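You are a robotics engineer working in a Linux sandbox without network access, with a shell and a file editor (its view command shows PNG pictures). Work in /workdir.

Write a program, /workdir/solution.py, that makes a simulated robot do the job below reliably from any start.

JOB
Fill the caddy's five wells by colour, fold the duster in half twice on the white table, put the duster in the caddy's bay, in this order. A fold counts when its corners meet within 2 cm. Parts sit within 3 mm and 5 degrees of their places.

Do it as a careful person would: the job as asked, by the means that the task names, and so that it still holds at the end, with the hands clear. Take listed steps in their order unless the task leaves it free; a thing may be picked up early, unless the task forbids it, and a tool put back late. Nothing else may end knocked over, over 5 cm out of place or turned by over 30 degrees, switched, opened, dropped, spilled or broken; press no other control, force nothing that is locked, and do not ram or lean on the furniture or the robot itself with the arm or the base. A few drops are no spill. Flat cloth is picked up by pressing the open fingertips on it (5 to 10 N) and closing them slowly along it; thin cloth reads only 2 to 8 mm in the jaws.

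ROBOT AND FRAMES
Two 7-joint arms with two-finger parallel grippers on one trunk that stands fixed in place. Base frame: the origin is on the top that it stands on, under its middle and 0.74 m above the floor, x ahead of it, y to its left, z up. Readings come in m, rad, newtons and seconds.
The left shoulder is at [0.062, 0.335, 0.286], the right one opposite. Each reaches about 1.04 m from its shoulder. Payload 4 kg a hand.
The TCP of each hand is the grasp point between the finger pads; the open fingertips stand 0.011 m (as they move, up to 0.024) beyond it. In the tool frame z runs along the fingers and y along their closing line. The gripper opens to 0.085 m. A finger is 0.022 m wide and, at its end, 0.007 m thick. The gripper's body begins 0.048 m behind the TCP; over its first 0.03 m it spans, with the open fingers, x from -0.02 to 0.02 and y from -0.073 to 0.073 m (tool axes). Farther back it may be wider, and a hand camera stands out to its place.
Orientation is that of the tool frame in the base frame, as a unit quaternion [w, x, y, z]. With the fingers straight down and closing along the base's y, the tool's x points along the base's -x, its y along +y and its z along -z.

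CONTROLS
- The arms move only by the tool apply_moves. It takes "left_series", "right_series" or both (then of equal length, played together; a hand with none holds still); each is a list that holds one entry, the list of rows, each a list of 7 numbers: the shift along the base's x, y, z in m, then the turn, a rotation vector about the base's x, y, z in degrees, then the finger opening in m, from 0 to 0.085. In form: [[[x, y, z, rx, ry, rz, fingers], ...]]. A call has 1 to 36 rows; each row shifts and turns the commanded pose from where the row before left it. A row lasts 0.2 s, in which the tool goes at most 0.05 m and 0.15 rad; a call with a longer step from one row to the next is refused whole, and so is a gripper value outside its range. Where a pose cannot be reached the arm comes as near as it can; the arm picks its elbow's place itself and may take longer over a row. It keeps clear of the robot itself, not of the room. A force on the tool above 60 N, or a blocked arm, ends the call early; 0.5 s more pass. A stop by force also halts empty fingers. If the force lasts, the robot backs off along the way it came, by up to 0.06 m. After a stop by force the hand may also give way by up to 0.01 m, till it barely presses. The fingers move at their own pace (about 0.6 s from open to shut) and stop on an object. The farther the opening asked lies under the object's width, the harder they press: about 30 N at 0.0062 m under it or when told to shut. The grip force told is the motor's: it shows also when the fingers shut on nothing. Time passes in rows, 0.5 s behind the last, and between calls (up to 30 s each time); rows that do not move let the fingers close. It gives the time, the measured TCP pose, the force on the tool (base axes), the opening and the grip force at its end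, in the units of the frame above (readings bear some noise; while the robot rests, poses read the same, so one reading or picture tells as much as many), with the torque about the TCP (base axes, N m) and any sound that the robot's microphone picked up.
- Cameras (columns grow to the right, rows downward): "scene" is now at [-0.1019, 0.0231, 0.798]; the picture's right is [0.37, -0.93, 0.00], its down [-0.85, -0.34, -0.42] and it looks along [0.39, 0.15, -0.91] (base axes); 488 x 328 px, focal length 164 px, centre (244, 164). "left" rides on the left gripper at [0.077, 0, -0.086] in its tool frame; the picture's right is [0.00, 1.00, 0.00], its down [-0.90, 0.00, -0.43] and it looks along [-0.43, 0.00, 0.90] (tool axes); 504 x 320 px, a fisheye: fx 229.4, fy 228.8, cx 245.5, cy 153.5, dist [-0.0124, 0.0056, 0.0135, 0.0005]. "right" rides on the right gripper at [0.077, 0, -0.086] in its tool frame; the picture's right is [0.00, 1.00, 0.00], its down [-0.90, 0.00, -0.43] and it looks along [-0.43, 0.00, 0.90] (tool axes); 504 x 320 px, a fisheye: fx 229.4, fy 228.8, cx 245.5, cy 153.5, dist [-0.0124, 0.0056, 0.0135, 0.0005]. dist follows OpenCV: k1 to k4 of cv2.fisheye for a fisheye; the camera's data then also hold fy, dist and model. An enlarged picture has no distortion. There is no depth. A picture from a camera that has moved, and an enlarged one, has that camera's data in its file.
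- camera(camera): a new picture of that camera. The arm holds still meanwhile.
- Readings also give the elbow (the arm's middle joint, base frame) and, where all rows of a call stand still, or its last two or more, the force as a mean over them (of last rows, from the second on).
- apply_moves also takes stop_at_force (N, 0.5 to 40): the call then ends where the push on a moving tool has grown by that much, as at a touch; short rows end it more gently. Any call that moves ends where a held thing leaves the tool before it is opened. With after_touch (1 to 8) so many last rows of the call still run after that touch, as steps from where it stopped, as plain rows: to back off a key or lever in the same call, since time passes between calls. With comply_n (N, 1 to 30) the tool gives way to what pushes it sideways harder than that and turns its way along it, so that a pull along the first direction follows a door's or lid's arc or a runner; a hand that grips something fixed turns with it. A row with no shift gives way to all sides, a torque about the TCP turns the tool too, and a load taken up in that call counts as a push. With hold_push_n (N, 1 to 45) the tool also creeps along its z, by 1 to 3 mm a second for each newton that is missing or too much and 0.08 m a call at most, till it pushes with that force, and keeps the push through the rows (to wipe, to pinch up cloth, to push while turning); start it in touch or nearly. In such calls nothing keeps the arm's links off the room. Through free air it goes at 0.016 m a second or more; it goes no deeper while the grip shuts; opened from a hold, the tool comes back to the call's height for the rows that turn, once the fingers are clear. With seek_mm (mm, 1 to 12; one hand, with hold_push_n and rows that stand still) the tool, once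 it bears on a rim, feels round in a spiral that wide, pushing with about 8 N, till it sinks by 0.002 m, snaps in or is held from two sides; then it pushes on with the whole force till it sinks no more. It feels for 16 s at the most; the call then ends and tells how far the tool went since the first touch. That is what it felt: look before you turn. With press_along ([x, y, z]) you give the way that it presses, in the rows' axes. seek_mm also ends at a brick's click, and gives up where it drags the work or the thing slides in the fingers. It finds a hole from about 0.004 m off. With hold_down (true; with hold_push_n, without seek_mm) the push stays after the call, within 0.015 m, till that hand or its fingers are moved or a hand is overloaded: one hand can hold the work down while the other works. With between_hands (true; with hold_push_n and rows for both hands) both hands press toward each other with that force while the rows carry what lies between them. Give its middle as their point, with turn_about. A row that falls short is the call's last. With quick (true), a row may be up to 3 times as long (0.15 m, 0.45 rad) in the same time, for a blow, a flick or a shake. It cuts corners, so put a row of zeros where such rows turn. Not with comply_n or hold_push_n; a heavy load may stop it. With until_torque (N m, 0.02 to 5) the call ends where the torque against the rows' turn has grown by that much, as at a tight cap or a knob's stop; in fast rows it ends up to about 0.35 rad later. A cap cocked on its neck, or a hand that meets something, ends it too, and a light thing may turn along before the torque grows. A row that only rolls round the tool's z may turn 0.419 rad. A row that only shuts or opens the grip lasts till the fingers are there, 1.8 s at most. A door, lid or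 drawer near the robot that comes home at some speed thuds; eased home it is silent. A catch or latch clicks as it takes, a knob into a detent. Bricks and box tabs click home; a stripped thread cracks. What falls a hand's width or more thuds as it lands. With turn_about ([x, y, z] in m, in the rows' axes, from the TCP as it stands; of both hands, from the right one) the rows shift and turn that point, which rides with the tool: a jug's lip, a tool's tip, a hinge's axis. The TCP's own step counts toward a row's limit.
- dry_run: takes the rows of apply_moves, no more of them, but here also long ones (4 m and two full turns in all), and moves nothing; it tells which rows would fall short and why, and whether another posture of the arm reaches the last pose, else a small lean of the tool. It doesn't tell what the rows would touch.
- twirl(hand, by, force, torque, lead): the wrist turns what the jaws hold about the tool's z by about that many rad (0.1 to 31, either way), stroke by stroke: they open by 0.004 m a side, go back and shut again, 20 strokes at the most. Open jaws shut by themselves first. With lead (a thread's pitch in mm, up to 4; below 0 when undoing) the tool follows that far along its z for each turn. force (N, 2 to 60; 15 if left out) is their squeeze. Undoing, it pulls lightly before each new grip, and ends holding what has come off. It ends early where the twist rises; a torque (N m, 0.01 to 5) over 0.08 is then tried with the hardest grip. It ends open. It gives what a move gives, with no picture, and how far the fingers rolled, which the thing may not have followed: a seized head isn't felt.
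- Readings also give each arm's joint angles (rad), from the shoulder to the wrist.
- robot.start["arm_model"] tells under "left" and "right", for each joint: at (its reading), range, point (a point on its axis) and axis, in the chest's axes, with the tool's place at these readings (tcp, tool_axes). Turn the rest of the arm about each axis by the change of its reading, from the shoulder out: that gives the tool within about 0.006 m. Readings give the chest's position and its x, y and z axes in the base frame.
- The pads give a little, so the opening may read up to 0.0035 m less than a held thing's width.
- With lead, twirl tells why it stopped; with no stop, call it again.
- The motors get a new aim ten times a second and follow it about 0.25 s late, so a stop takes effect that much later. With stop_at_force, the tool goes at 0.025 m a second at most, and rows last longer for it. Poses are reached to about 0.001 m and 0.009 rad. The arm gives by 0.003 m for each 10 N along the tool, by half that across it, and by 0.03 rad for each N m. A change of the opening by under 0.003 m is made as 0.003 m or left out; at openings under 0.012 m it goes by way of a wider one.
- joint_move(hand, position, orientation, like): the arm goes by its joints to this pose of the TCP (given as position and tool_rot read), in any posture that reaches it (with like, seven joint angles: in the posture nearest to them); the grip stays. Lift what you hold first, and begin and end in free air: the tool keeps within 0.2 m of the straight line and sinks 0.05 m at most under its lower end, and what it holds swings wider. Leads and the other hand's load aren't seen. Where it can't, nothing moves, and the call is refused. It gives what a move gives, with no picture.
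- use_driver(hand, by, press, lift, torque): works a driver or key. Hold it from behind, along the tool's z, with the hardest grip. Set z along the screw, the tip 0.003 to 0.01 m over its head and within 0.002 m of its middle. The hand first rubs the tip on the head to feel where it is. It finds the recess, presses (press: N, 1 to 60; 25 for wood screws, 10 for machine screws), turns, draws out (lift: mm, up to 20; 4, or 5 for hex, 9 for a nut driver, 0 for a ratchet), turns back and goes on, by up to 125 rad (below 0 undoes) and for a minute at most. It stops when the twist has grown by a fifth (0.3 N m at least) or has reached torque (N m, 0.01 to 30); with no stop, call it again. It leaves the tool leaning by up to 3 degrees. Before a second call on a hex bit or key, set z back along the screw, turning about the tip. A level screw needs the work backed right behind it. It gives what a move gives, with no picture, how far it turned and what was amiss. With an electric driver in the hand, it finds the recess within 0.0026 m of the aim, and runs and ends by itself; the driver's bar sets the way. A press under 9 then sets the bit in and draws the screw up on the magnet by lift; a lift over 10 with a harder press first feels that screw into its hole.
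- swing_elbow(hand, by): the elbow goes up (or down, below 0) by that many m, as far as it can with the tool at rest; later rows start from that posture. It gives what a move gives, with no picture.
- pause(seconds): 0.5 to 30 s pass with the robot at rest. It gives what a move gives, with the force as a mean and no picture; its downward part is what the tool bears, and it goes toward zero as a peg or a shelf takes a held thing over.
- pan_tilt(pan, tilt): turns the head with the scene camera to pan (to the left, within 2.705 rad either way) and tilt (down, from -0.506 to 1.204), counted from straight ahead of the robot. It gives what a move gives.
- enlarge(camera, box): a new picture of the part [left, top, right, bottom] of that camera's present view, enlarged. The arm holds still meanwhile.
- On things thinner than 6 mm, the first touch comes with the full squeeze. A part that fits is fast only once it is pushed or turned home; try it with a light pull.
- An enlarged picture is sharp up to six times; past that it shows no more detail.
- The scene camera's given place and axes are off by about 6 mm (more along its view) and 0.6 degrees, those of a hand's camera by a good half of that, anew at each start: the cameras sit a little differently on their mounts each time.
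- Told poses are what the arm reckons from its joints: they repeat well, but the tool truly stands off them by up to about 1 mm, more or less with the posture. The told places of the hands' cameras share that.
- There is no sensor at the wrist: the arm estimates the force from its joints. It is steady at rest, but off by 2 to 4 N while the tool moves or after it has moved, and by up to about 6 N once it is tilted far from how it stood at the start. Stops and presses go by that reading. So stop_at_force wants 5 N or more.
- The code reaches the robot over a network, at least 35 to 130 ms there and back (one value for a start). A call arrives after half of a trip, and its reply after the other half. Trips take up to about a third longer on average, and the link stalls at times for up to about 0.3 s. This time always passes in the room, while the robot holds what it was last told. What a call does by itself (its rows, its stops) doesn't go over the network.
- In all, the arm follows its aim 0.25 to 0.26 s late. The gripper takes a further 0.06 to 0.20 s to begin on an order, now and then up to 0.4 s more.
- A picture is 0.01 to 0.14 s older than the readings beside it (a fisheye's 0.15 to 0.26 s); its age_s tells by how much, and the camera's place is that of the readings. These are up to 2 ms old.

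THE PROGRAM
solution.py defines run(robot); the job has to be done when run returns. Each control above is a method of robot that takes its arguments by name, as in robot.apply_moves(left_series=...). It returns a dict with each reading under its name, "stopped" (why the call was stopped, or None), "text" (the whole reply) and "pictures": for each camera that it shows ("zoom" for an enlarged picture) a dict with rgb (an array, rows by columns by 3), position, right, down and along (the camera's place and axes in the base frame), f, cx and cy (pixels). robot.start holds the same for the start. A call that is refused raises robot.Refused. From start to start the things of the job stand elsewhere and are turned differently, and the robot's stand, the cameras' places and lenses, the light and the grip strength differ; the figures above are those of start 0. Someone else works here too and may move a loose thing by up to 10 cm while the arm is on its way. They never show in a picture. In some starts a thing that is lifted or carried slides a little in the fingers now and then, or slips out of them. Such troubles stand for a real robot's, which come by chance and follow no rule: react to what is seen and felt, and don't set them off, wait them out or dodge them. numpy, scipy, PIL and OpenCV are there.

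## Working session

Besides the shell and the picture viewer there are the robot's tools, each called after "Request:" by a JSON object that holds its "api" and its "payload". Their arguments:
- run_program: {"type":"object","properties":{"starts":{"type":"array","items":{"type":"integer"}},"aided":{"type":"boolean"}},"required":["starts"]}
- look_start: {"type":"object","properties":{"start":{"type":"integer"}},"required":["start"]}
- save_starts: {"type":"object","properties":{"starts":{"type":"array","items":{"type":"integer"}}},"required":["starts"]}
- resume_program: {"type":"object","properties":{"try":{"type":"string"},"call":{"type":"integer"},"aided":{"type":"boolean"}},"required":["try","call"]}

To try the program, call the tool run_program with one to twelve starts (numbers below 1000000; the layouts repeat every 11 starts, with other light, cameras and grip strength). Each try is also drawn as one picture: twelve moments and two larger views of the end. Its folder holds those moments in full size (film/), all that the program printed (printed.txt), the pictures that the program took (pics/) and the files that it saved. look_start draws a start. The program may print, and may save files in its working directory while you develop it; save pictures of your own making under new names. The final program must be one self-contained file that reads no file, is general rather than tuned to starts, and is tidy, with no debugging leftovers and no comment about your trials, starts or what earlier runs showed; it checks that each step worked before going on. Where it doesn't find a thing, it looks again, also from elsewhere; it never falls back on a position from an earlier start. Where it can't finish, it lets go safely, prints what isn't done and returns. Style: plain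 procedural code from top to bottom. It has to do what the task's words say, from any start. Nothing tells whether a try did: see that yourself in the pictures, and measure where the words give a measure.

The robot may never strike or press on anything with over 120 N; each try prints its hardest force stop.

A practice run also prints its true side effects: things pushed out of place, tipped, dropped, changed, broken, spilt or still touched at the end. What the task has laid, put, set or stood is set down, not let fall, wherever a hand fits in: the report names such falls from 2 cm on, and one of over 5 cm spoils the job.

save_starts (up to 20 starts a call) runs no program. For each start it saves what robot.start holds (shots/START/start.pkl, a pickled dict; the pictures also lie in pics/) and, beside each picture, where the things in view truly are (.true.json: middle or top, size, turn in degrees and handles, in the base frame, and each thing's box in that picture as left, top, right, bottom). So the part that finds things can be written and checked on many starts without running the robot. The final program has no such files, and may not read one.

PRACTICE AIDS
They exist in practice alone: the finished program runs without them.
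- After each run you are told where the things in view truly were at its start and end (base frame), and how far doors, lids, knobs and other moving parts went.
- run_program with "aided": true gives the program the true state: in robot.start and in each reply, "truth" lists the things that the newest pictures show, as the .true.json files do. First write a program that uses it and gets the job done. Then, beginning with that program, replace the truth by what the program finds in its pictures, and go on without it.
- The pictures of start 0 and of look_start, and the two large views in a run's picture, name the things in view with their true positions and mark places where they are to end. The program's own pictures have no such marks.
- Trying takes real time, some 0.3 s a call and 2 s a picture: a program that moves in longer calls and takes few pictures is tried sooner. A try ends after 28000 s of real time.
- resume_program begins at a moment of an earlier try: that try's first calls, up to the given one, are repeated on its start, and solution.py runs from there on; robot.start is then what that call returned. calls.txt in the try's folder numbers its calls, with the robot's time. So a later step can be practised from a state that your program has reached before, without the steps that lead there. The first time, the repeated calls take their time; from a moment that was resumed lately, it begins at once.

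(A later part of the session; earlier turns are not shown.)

View /workdir/pics/m.png

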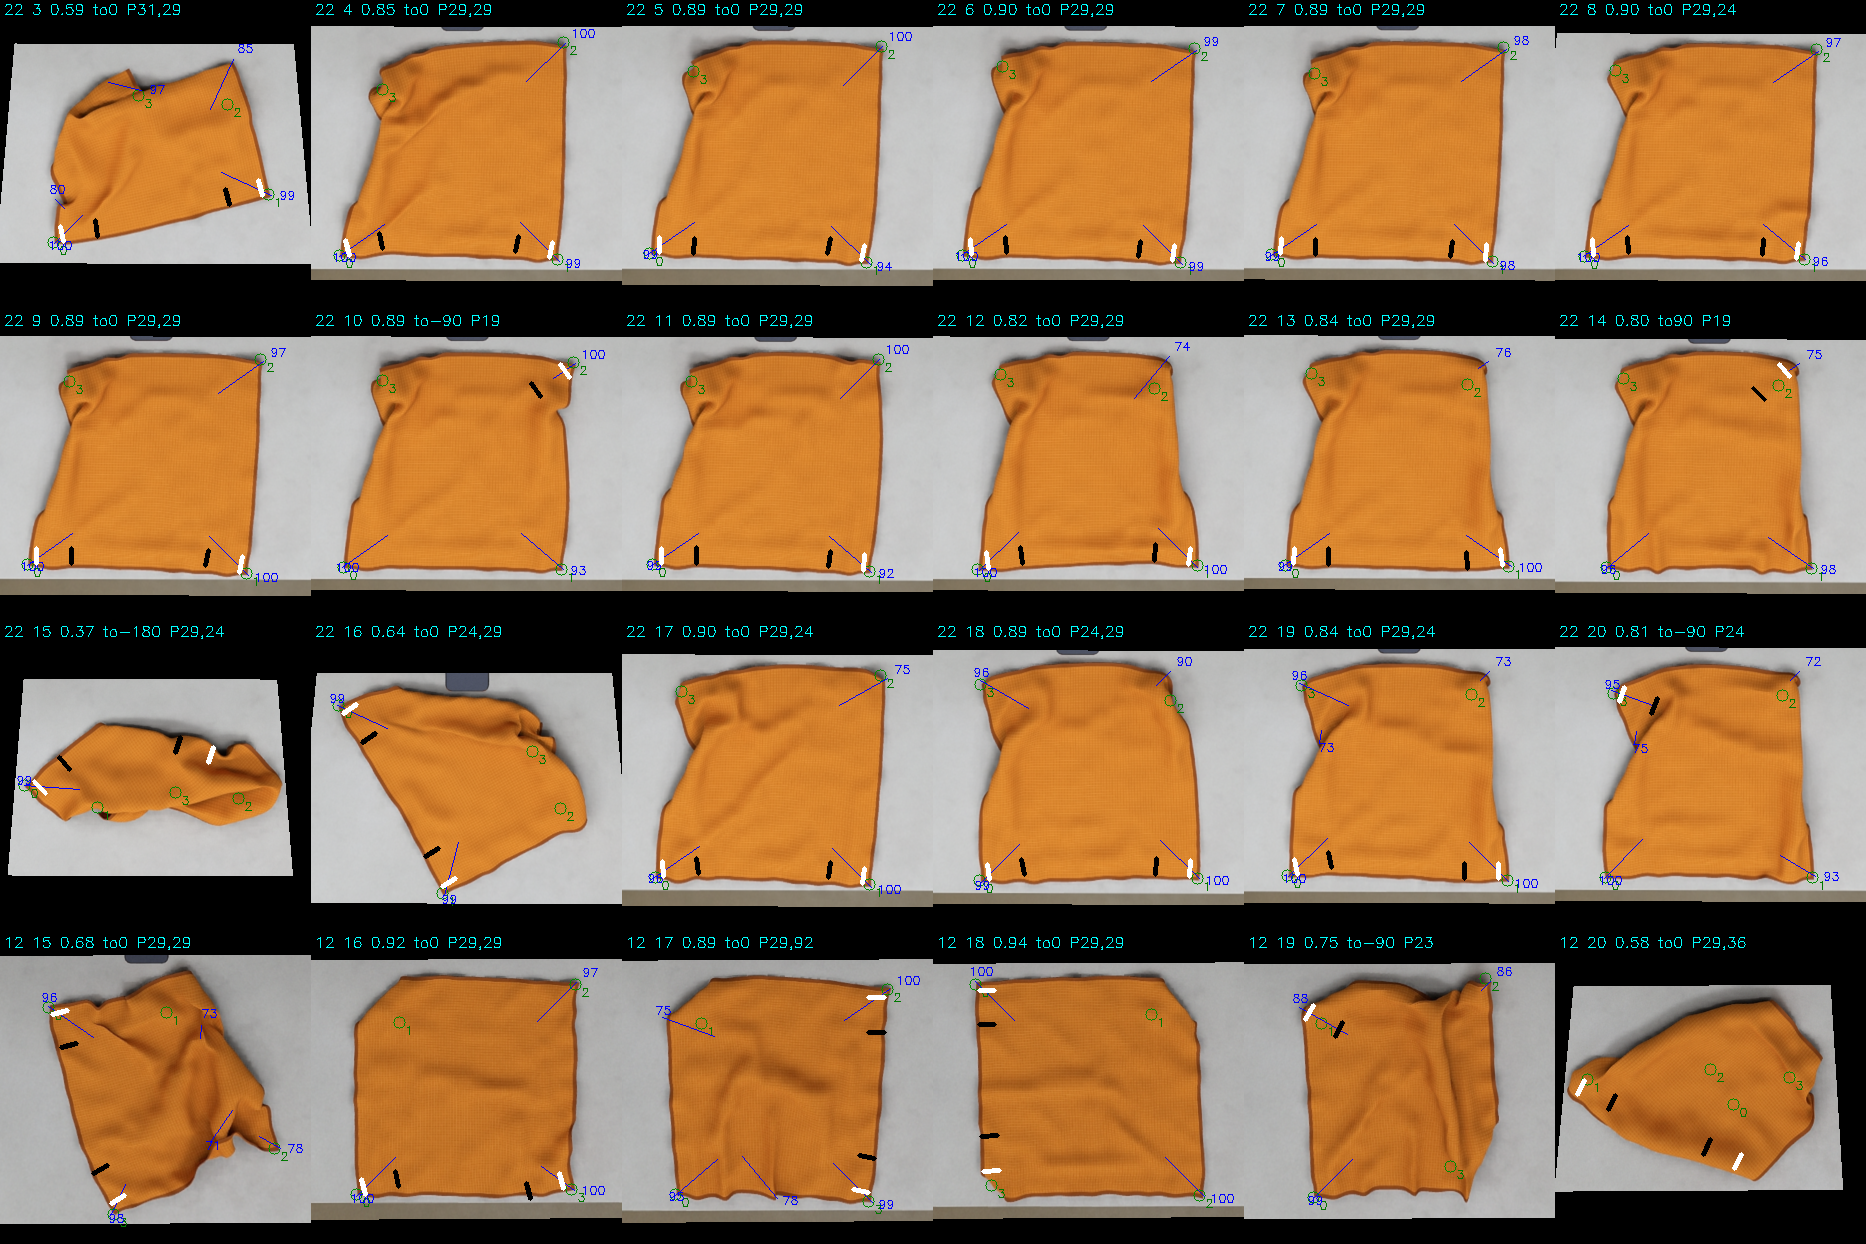

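```bash
cd /workdir; for s in 12 17 20; do echo == $s; awk '/fold 1/{p=1} p{print} /sites/{p=0}' runs/072_start$s/log.txt | grep -v "unmoved\|elbow" | cut -c1-230; done; python3 dev/tw.py 6 072_start12:7-12 072_start17:8-13 072_start20:10-13 072_start20:25-26 072_start14:14-19
```

```text
== 12
[322 493s] fold 1
[330 515s] pinched [('right', 0.0256, 0.0029), ('left', 0.0265, 0.0029)] 7
[332 521s] laid True [0.0029, 0.0029] 
[334 526s] laid True [0.0029, 0.0029] 
[345 548s] unwind right [0.653, -0.546, 0.942, 1.813, 0.59, 1.588, -1.044] True [-1.086, -0.154, -0.075, 1.777, 0.044, 1.353, -0.304]
[347 548s] TRUE 8 seen [[384, -166, 5], [385, 148, 1], [388, 158, 2], [392, -146, 4]] 0.51 dist [10, 22, 294, 304, 314, 324]
[347 548s] neat 1 [0.3134 0.1517 0.3248 0.1535] 0.5142
[347 548s] round 1 0.5142 ['rough', 'flat']
[354 561s] pinched [('left', 0.0259, 0.0032)] 7
[364 578s] TRUE 9 seen [[393, -173, 3], [387, 144, 1], [390, 154, 2], [399, -152, 3]] 0.51 dist [10, 22, 296, 306, 317, 327]
[364 578s] neat 1 [0.3167 0.152  0.3253 0.1543] 0.5172
[364 578s] round 1 0.5172 ['rough', 'flat']
[364 578s] plan 0.0292 -2.0529 [ 0. -1.] [ 0.318  -0.0725] {'left': array([-178.1521,    8.    ,    0.    ]), 'right': array([1.8479, 8.    , 0.    ])}
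[364 578s] fold 2
[374 605s] pinched [('left', 0.0259, 0.0049), ('right', 0.0271, 0.0023)] 15
[389 633s] TRUE 10 seen [[399, -162, 4], [391, 145, 1], [405, 135, 1], [402, -141, 3]] 0.5 dist [17, 21, 276, 286, 297, 307]
[389 633s] neat 1 [0.3153 0.1568 0.3071 0.1509] 0.5174
[389 633s] round 1 0.5174 ['rough', 'rough']
[396 645s] pinched [('right', 0.0263, 0.0032)] 7
[406 662s] TRUE 11 seen [[399, -162, 4], [389, 144, 1], [402, 134, 2], [402, -141, 4]] 0.49 dist [16, 21, 275, 285, 296, 306]
[406 662s] neat 1 [0.3158 0.1571 0.3048 0.1493] 0.5148
[406 662s] round 1 0.5148 ['rough', 'rough']
[406 662s] plan 0.0298 2.0798 [0. 1.] [0.318  0.0725] {'right': array([178.6358,   8.    ,   0.    ]), 'left': array([-1.3642,  8.    ,  0.    ])}
[406 662s] fold 2
[416 690s] pinched [('right', 0.0269, 0.0068), ('left', 0.027, 0.0108)] 19
[418 694s] laid False [0.0023, 0.0104] [array([-0.002, -0.004, -0.008, -0.044, -0.43 ,  0.942,  0.   ]), array([-0.003,  0.002, -0.009,  0.056,  0.502,  0.422,  0.   ])]
[420 696s] laid True [0.0023, 0.0104] 
[422 701s] laid True [0.002, 0.0104] 
[437 728s] TRUE 12 seen [[313, -133, 3], [293, -55, 1], [391, -68, 1], [397, -66, 3]] 0.31 dist [7, 81, 99, 102, 105, 107]
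[437 728s] round 0 0.3139 []
[437 728s] plan 0.029 -64.2468 [ 0. -1.] [ 0.318 -0.175] {'right': array([45.,  0.,  0.])}
[437 728s] sites [([0.365, -0.039], 135, None, True, 0)] None 0 (0,)
== 17
[504 757s] fold 1
[512 779s] pinched [('right', 0.0266, 0.0029), ('left', 0.0268, 0.0025)] 7
[514 784s] laid True [0.0025, 0.0025] 
[516 790s] laid True [0.0025, 0.0025] 
[527 805s] TRUE 9 seen [[352, 154, 1], [336, -163, 1], [351, -166, 3], [352, 146, 11]] 0.49 dist [13, 15, 310, 312, 317, 320]
[527 805s] neat 1 [0.3067 0.1525 0.3187 0.1537] 0.5031
[527 805s] round 1 0.5031 ['flat', 'flat']
[527 805s] plan 0.0652 -14.4443 [0.26 0.97] [0.2888 0.07  ] {'right': array([179.3166,   8.    ,   0.    ]), 'left': array([-0.6834,  8.    ,  0.    ])}
[527 805s] fold 2
[537 833s] pinched [('right', 0.0253, 0.0029), ('left', 0.0276, 0.0061)] 15
[550 858s] TRUE 10 seen [[356, 150, 1], [345, -163, 1], [359, -155, 3], [354, 145, 11]] 0.49 dist [11, 16, 300, 305, 308, 313]
[550 858s] neat 1 [0.3081 0.1489 0.3122 0.1575] 0.5165
[550 858s] round 1 0.5165 ['rough', 'flat']
[557 872s] pinched [('left', 0.0263, 0.0029)] 7
[567 889s] TRUE 11 seen [[356, 148, 1], [346, -162, 1], [359, -153, 2], [354, 142, 11]] 0.48 dist [12, 16, 295, 301, 304, 310]
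[567 889s] neat 1 [0.3119 0.1424 0.31   0.1566] 0.5116
[567 889s] round 1 0.5116 ['hidden', 'flat']
[567 889s] plan 0.0647 12.8581 [ 0.26 -0.97] [ 0.2888 -0.07  ] {'left': array([-179.1651,    8.    ,    0.    ]), 'right': array([0.8349, 8.    , 0.    ])}
[567 889s] fold 2
[577 916s] pinched [('left', 0.0264, 0.0065), ('right', 0.0273, 0.0108)] 19
[579 921s] laid False [0.004, 0.005] [array([0., 0., 0., 0., 0., 0., 0.]), array([-0.002, -0.002, -0.009,  0.196,  0.477, -0.05 ,  0.   ])]
[581 923s] laid True [0.004, 0.005] 
[583 928s] laid True [0.004, 0.0047] 
[597 952s] TRUE 12 seen [[331, 100, 3], [325, 97, 2], [336, 88, 1], [338, 82, 15]] 0.27 dist [7, 13, 14, 15, 23, 24]
[597 952s] neat 2 [0.1642 0.1699 0.1606 0.1558] 0.2776
[597 952s] round 2 0.2776 []
[597 952s] fold 3
[604 967s] pinched [('left', 0.0279, 0.0108)] 15
[606 970s] raised 0.0104
[610 979s] over the bay [-0.71    0.7042] 0.0076 [ 0.2689  0.5254  0.04   45.2354  0.      0.      0.    ]
[611 979s] caddy stays 0.6383
[619 994s] caddy stays 0.6885
[620 994s] TRUE 13 seen [[225, 574, 5], [231, 570, 5], [329, 427, 22], [200, 599, 9]] 0.24 dist [7, 36, 43, 174, 181, 215]
[620 994s] in bay 0.936 [-0.0224 -0.0021]
[620 994s] plan 0.0212 -29.6087 [0. 1.] [0.27  0.175] {'left': array([55., 10.,  0.])}
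[620 994s] sites [([0.224, 0.58], -35, None, True, 0)] None 0 (0,)
== 20
[512 796s] fold 1
[520 817s] pinched [('right', 0.0258, 0.0024), ('left', 0.0264, 0.0027)] 7
[522 822s] laid True [0.0024, 0.0024] 
[524 827s] laid True [0.0024, 0.0024] 
[535 842s] TRUE 11 seen [[381, 165, 1], [386, -152, 1], [391, -158, 3], [384, 159, 1]] 0.51 dist [7, 8, 311, 317, 317, 323]
[535 842s] neat 1 [0.3122 0.1529 0.3202 0.1495] 0.4988
[535 842s] round 1 0.4988 ['flat', 'hidden']
[535 842s] plan 0.0288 -0.2269 [ 0. -1.] [ 0.318  -0.0725] {'left': array([-179.4707,    8.    ,    0.    ]), 'right': array([0.5293, 8.    , 0.    ])}
[535 842s] fold 2
[545 872s] pinched [('left', 0.0269, 0.0033), ('right', 0.0282, 0.0084)] 15
[547 876s] laid True [0.0033, 0.0057] 
[549 882s] laid True [0.0033, 0.0057] 
[563 908s] TRUE 12 seen [[402, 85, 5], [397, 83, 2], [405, 77, 1], [408, 73, 4]] 0.27 dist [6, 6, 9, 10, 13, 15]
[563 908s] neat 2 [0.1564 0.1617 0.16   0.1588] 0.2689
[563 908s] round 2 0.2689 []
[563 908s] fold 3
[570 922s] pinched [('left', 0.0292, 0.0045)] 15
[572 925s] raised 0.0045
[584 943s] TRUE 13 seen [[401, 91, 3], [392, 88, 2], [427, 73, 1], [428, 86, 1]] 0.25 dist [10, 13, 28, 32, 36, 38]
[584 943s] round 0 0.259 []
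[584 943s] plan 0.0269 58.163 [0. 1.] [0.318 0.175] {'left': array([-45.,   0.,   0.])}
[584 943s] sites [([0.395, 0.059], -135, None, True, 0)] None 0 (0,)
[860 1473s] fold 1
[868 1490s] pinched [('right', 0.0256, 0.0024), ('left', 0.0273, 0.0024)] 7
[870 1494s] laid True [0.0024, 0.0024] 
[872 1499s] laid True [0.0024, 0.0024] 
[883 1515s] TRUE 26 seen [[388, 161, 1], [378, 149, 1], [385, -161, 4], [383, -148, 16]] 0.5 dist [16, 18, 297, 309, 310, 322]
[883 1515s] END wall 2839.7778 cpu 42.7014
```

View /workdir/pics/m.png

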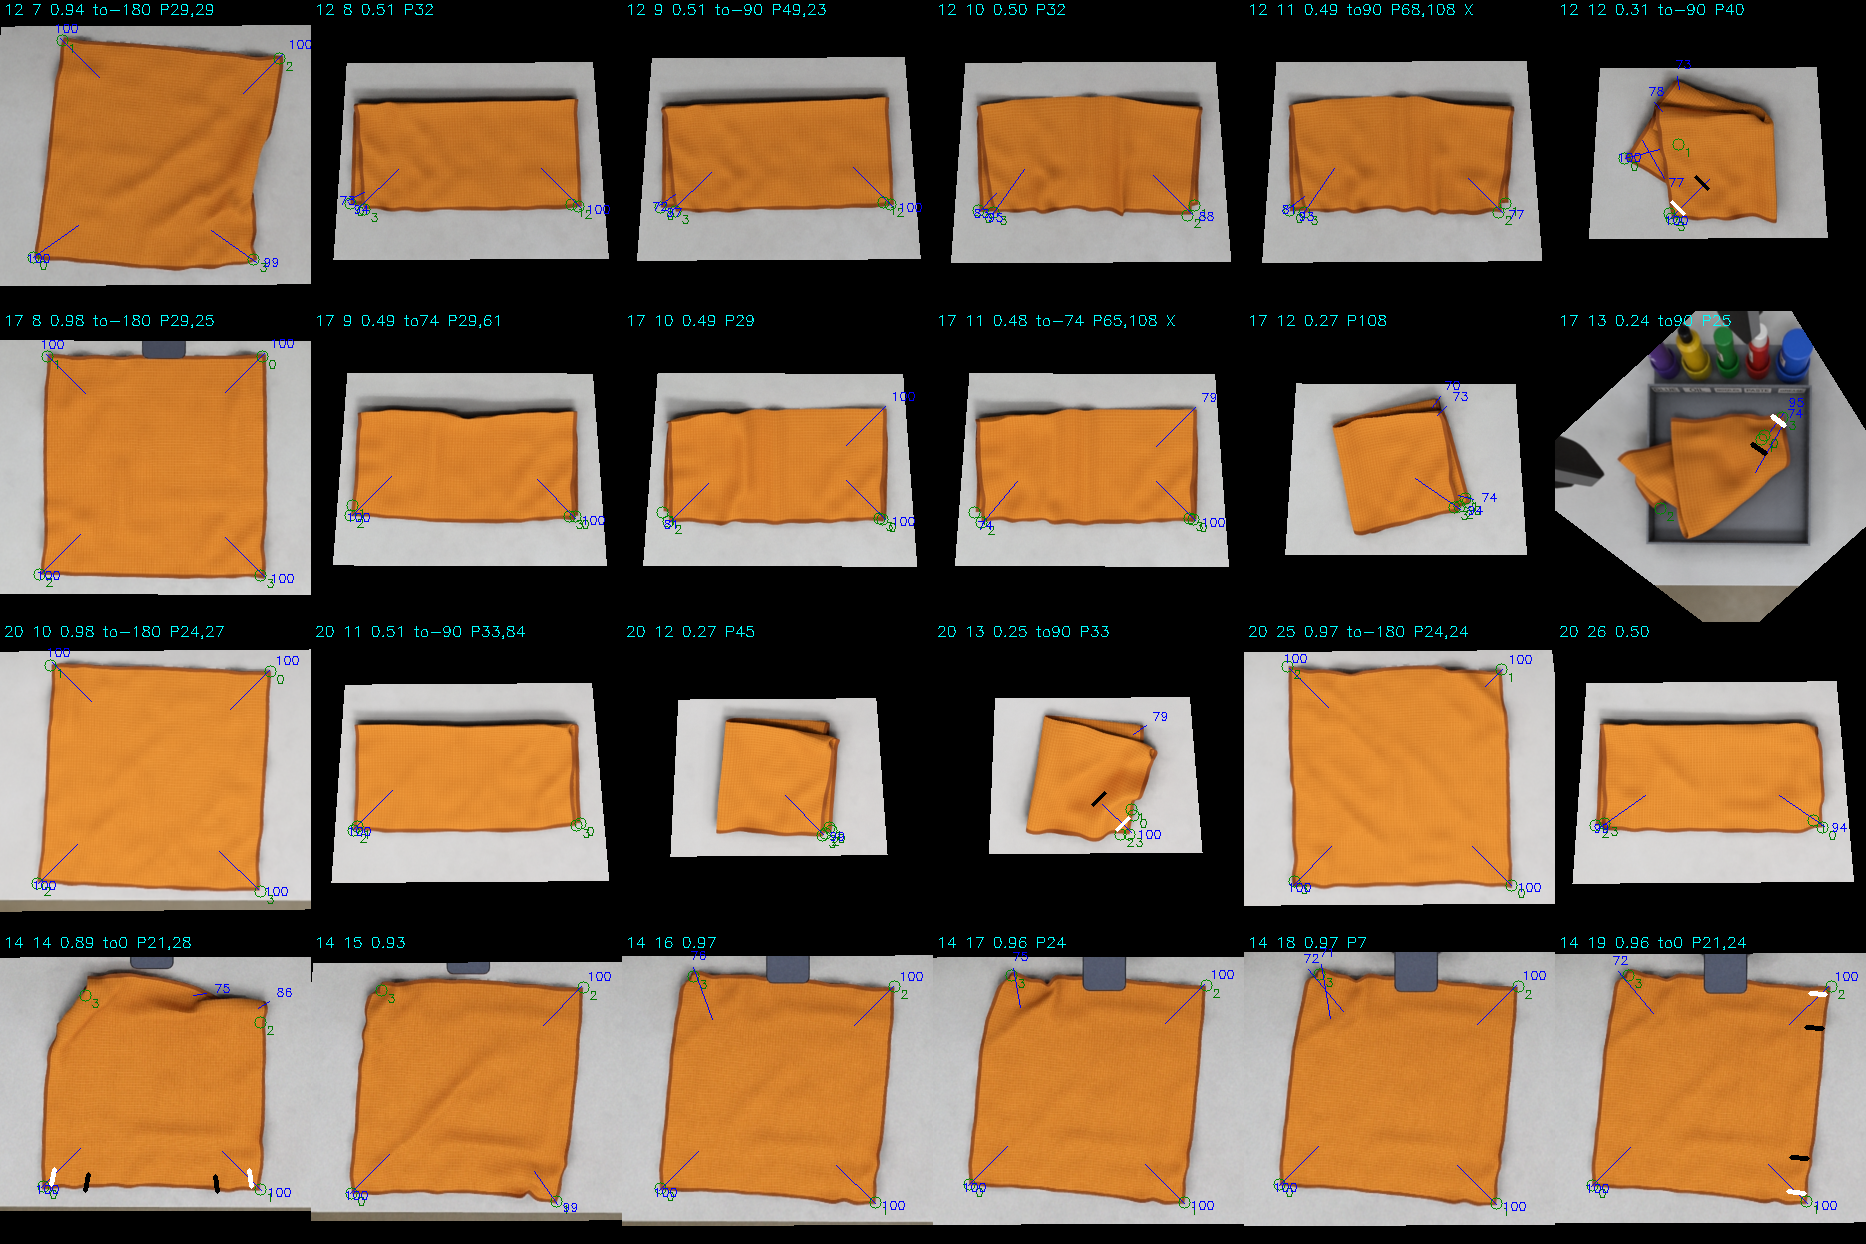

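```bash
cd /workdir; cat > dev/f1.py <<'E'
import re,glob,sys,numpy as np
np.set_printoptions(precision=0,suppress=True,linewidth=200)
for f in sorted(glob.glob('/workdir/runs/0[567]*/log.txt')+glob.glob('/workdir/runs/08*/log.txt')):
    T=[]
    for l in open(f):
        m=re.search(r'TRUE (\d+) seen (\[\[.*\]\]) ([\d.]+)',l)
        if m: T.append((int(m[1]),np.array(eval(m[2]),float),float(m[3])))
    for (k,a,sa),(k2,b,sb) in zip(T,T[1:]):
        if sa>0.9 and 0.46<sb<0.54:
            d=np.linalg.norm(b[:,None,:2]-b[:,:2],axis=2)
            prs=[(i,(i+1)%4) for i in range(4) if d[i,(i+1)%4]<45]
            if len(prs)!=2: continue
            (i,j),(p,q)=prs   # i-j meet, p-q meet; edges j-p and q-i are the open ones
            u=(a[p]+a[q]-a[i]-a[j])[:2]; u/=np.linalg.norm(u)
            v=(b[p]+b[q]-b[i]-b[j])[:2]; v/=np.linalg.norm(v); n=np.array([-v[1],v[0]])
            print(f[14:-8],k,sa,'sides',np.linalg.norm(a-np.roll(a,-1,0),axis=1),'z',a[:,2],'pred',np.array([(a[i]-a[j])[:2]@u,(a[q]-a[p])[:2]@u]),'got',np.array([(b[i]-b[j])[:2]@v,(b[q]-b[p])[:2]@v]),'across',np.array([(b[i]-b[j])[:2]@n,(b[q]-b[p])[:2]@n]),'z',b[[i,j,q,p],2],'len',np.array([d[i,q],d[j,p]]))
E
python3 dev/f1.py; ls runs | tr '\n' ' '
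```

```text
051_start4 6 0.99 sides [312. 314. 301. 289.] z [ 4.  1.  1. 30.] pred [ -4. -31.] got [ -0. -22.] across [  1. -14.] z [ 3.  1. 31.  3.] len [293. 314.]
065_start0 7 0.98 sides [303. 304. 282. 288.] z [ 7.  4.  4. 18.] pred [-17. -33.] got [ -4. -24.] across [  7. -15.] z [ 9.  1. 20.  1.] len [290. 310.]
065_start2 12 0.96 sides [302. 302. 306. 296.] z [10.  8. 10.  3.] pred [5. 2.] got [-1.  3.] across [  1. -16.] z [ 1. 11.  1.  9.] len [311. 307.]
065_start2 33 0.96 sides [285. 280. 297. 298.] z [11.  1. 12. 12.] pred [41. 29.] got [21. 19.] across [-10.  15.] z [24.  1. 19.  1.] len [298. 300.]
065_start4 45 0.93 sides [274. 275. 305. 281.] z [ 1.  7.  9. 19.] pred [-32. -27.] got [-27.  -0.] across [-22.   4.] z [13. 21.  1.  6.] len [309. 283.]
065_start6 21 0.97 sides [295. 303. 304. 298.] z [ 5. 19.  1. 13.] pred [27. 18.] got [ 7. 18.] across [-2. -8.] z [ 1.  5.  1. 15.] len [314. 303.]
067_start1 9 0.97 sides [291. 297. 306. 300.] z [17. 22.  2.  1.] pred [11. -4.] got [15. -7.] across [-4.  1.] z [24.  2. 16.  1.] len [293. 315.]
067_start11 7 0.94 sides [304. 287. 298. 300.] z [ 6. 17.  4. 11.] pred [-6. -0.] got [ 3. -4.] across [2. 4.] z [20.  1. 17.  1.] len [302. 309.]
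072_start12 7 0.94 sides [312. 309. 288. 312.] z [1. 2. 1. 1.] pred [14. 38.] got [10. 20.] across [-3. -8.] z [1. 2. 5. 4.] len [314. 304.]
072_start17 8 0.98 sides [306. 310. 314. 311.] z [ 1.  5.  1. 10.] pred [10.  2.] got [3. 8.] across [15.  0.] z [ 1.  3.  1. 11.] len [317. 312.]
072_start20 10 0.98 sides [311. 310. 316. 312.] z [1. 1. 1. 1.] pred [10.  5.] got [6. 6.] across [5. 3.] z [1. 3. 1. 1.] len [317. 317.]
072_start20 25 0.97 sides [306. 303. 305. 308.] z [ 8.  2.  1. 13.] pred [-19. -13.] got [-12. -13.] across [10. -2.] z [ 1.  1. 16.  4.] len [309. 310.]
002_start1 003_start2 004_start0 005_start1 006_start0 006_start10 006_start2 006_start4 006_start8 006_start9 007_start0 007_start2 007_start5 008_start2 008_start8 008_start9 009_start0 009_start1 009_start2 009_start3 009_start5 009_start8 010_start10 010_start2 010_start4 010_start6 010_start7 010_start8 010_start9 011_start7 012_start4 013_start4 014_start4 015_start4 016_start4 017_start4 018_start4 019_start4 020_start4 021_start4 022_start4 023_start4 024_start4 025_start4 026_start4 027_start4 028_start4 029_start4 030_start4 031_start4 032_start4 033_start4 034_start4 035_start4 036_start4 037_start4 038_start4 039_start4 040_start4 041_start4 042_start4 043_start4 044_start4 045_start4 046_start4 047_start4 048_start4 049_start4 050_start2 051_start4 052_start4 053_start4 054_start4 055_start4 056_start4 057_start4 058_start4 059_start4 060_start4 061_start4 062_start4 063_start4 064_start4 065_start0 065_start1 065_start10 065_start2 065_start3 065_start4 065_start5 065_start6 065_start7 065_start8 065_start9 066_start4 067_start0 067_start1 067_start10 067_start11 067_start2 067_start3 067_start4 067_start5 067_start6 067_start7 067_start8 067_start9 068_start1 069_start1 070_start1 071_start1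 072_start12 072_start13 072_start14 072_start15 072_start16 072_start17 072_start18 072_start19 072_start20 072_start22 072_start23 
```

```bash
cd /workdir; ls; wc -l src/*.py; cat build.sh; cat dev/hook.py
```

```text
__pycache__
build.sh
dev
pics
runs
shots
solution.py
src
start0
    50 src/a_head.py
   402 src/b_arm.py
   161 src/c_see.py
   106 src/d_table.py
   299 src/e_find.py
   433 src/f_wells.py
   237 src/g_duster.py
   340 src/h_cloth.py
   365 src/i_fold.py
    46 src/z_run.py
  2439 total
#!/bin/bash
cd /workdir; cat src/*.py $@ dev/hook.py > solution.py; python3 -m py_compile solution.py && wc -l solution.py


# ---- practice only
import time as _time
_LOG = open("log.txt", "w")
_T = {"t": 0, "n": 0, "truth": {}, "t0": _time.time()}
np.set_printoptions(precision=4, suppress=True, linewidth=200)
def trace(*a):
    print("[%d %.0fs]" % (_T["n"], _T["t"]), *[round(float(x), 4) if isinstance(x, (float, np.floating)) else x for x in a], file=_LOG, flush=True)
class _Robot:
    def __init__(self, robot):
        self._r = robot; self.start = robot.start; self.Refused = robot.Refused
        self._see(robot.start)
    def _see(self, r):
        _T["t"] = r.get("time_s", _T["t"])
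        for t in r.get("truth", []) or []:
            old = _T["truth"].get(t["name"])
            _T["truth"][t["name"]] = t
    def __getattr__(self, name):
        def call(**kw):
            try:
                r = getattr(self._r, name)(**kw)
            except self._r.Refused as e:
                trace("REFUSED", name, str(e)[:300]); raise
            _T["n"] += 1
            self._see(r)
            if name == "dry_run":
                if "fall short" in r["text"]: trace("DRY", r["text"][:200])
            elif r.get("stopped") and "stop_at_force" not in kw: trace("STOP", name, r["stopped"][:150])
            elif name == "apply_moves":
                extra = [l for l in r["text"].split("\n") if "short" in l or "sound" in l or "heard" in l]
                if extra: trace("NOTE", extra)
            if name in ("camera", "enlarge") and "truth" in r:
                import json
                with open("truth.jsonl", "a") as f: f.write(json.dumps({"n": _T["n"], "t": _T["t"], "pos": [float(x) for x in list(r["pictures"].values())[0]["position"]], "truth": r["truth"]}) + "\n")
            return r
        return call
def dump(name):
    import pickle
    def slim(p): return {k: v for k, v in p.items() if k not in ("hsv", "balanced") and k not in HUES}
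    d = {k: v for k, v in S.items() if k not in ("robot", "landmarks", "head saw")}
    d["lens"] = {k: slim(v) for k, v in S["lens"].items()}
    d["calls"] = _T["n"]
    pickle.dump(d, open(name + ".pkl", "wb"))
def _note(tag, pic):
    import pickle
    _T["k"] = _T.get("k", 0) + 1
    cv2.imwrite("s%02d_%s.png" % (_T["k"], tag), pic["rgb"][:, :, ::-1])
    t = _T["truth"].get("duster", {})
    c = np.array(t.get("own_corners", np.zeros((4, 3)))); d = np.linalg.norm(c[:, None] - c, axis=2)
    trace("TRUE", _T["k"], tag, (c * 1000).round().astype(int).tolist(), t.get("lies_open"), "dist", np.sort(d[np.triu_indices(4, 1)] * 1000).round().astype(int).tolist())
    pickle.dump((tag, {k: v for k, v in pic.items() if k not in ("hsv", "balanced") and k not in HUES}, t, S["white"].get(pic["camera"])), open("s%02d.pk" % _T["k"], "wb"))
_map_duster = map_duster
def map_duster(pic, spots, z):
    _note("seen", pic); dump("at%d" % _T["n"]); return _map_duster(pic, spots, z)
_run = run
def run(robot):
    try:
        _run(_Robot(robot))
    finally:
        dump("end")
        trace("END wall", _time.time() - _T["t0"], "cpu", _time.process_time())
_fold_duster, _see_duster = fold_duster, see_duster
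_CAP = 1100
def _start():
    import os, re
    m = re.search(r"start(\d+)", os.getcwd())
    return int(m[1]) if m else int(abs(S["shoulder"]["left"][2] + S["edge"] + S["wells"]["red"][0]) * 1e6)
def fold_duster():
    n = _start(); _T["cloth"] = _T["t"]
    S["variant"], S["variant2"] = 20 * (n % 2), (n // 2) % 2
    trace("variants", __import__("os").getcwd(), n, S["variant"], S["variant2"])
    _fold_duster()
def see_duster(z=0.002):
    seen = _see_duster(z)
    if _T["t"] - _T.get("cloth", _T["t"]) > _CAP: raise Stuck("practice time is up")
    return seen
```

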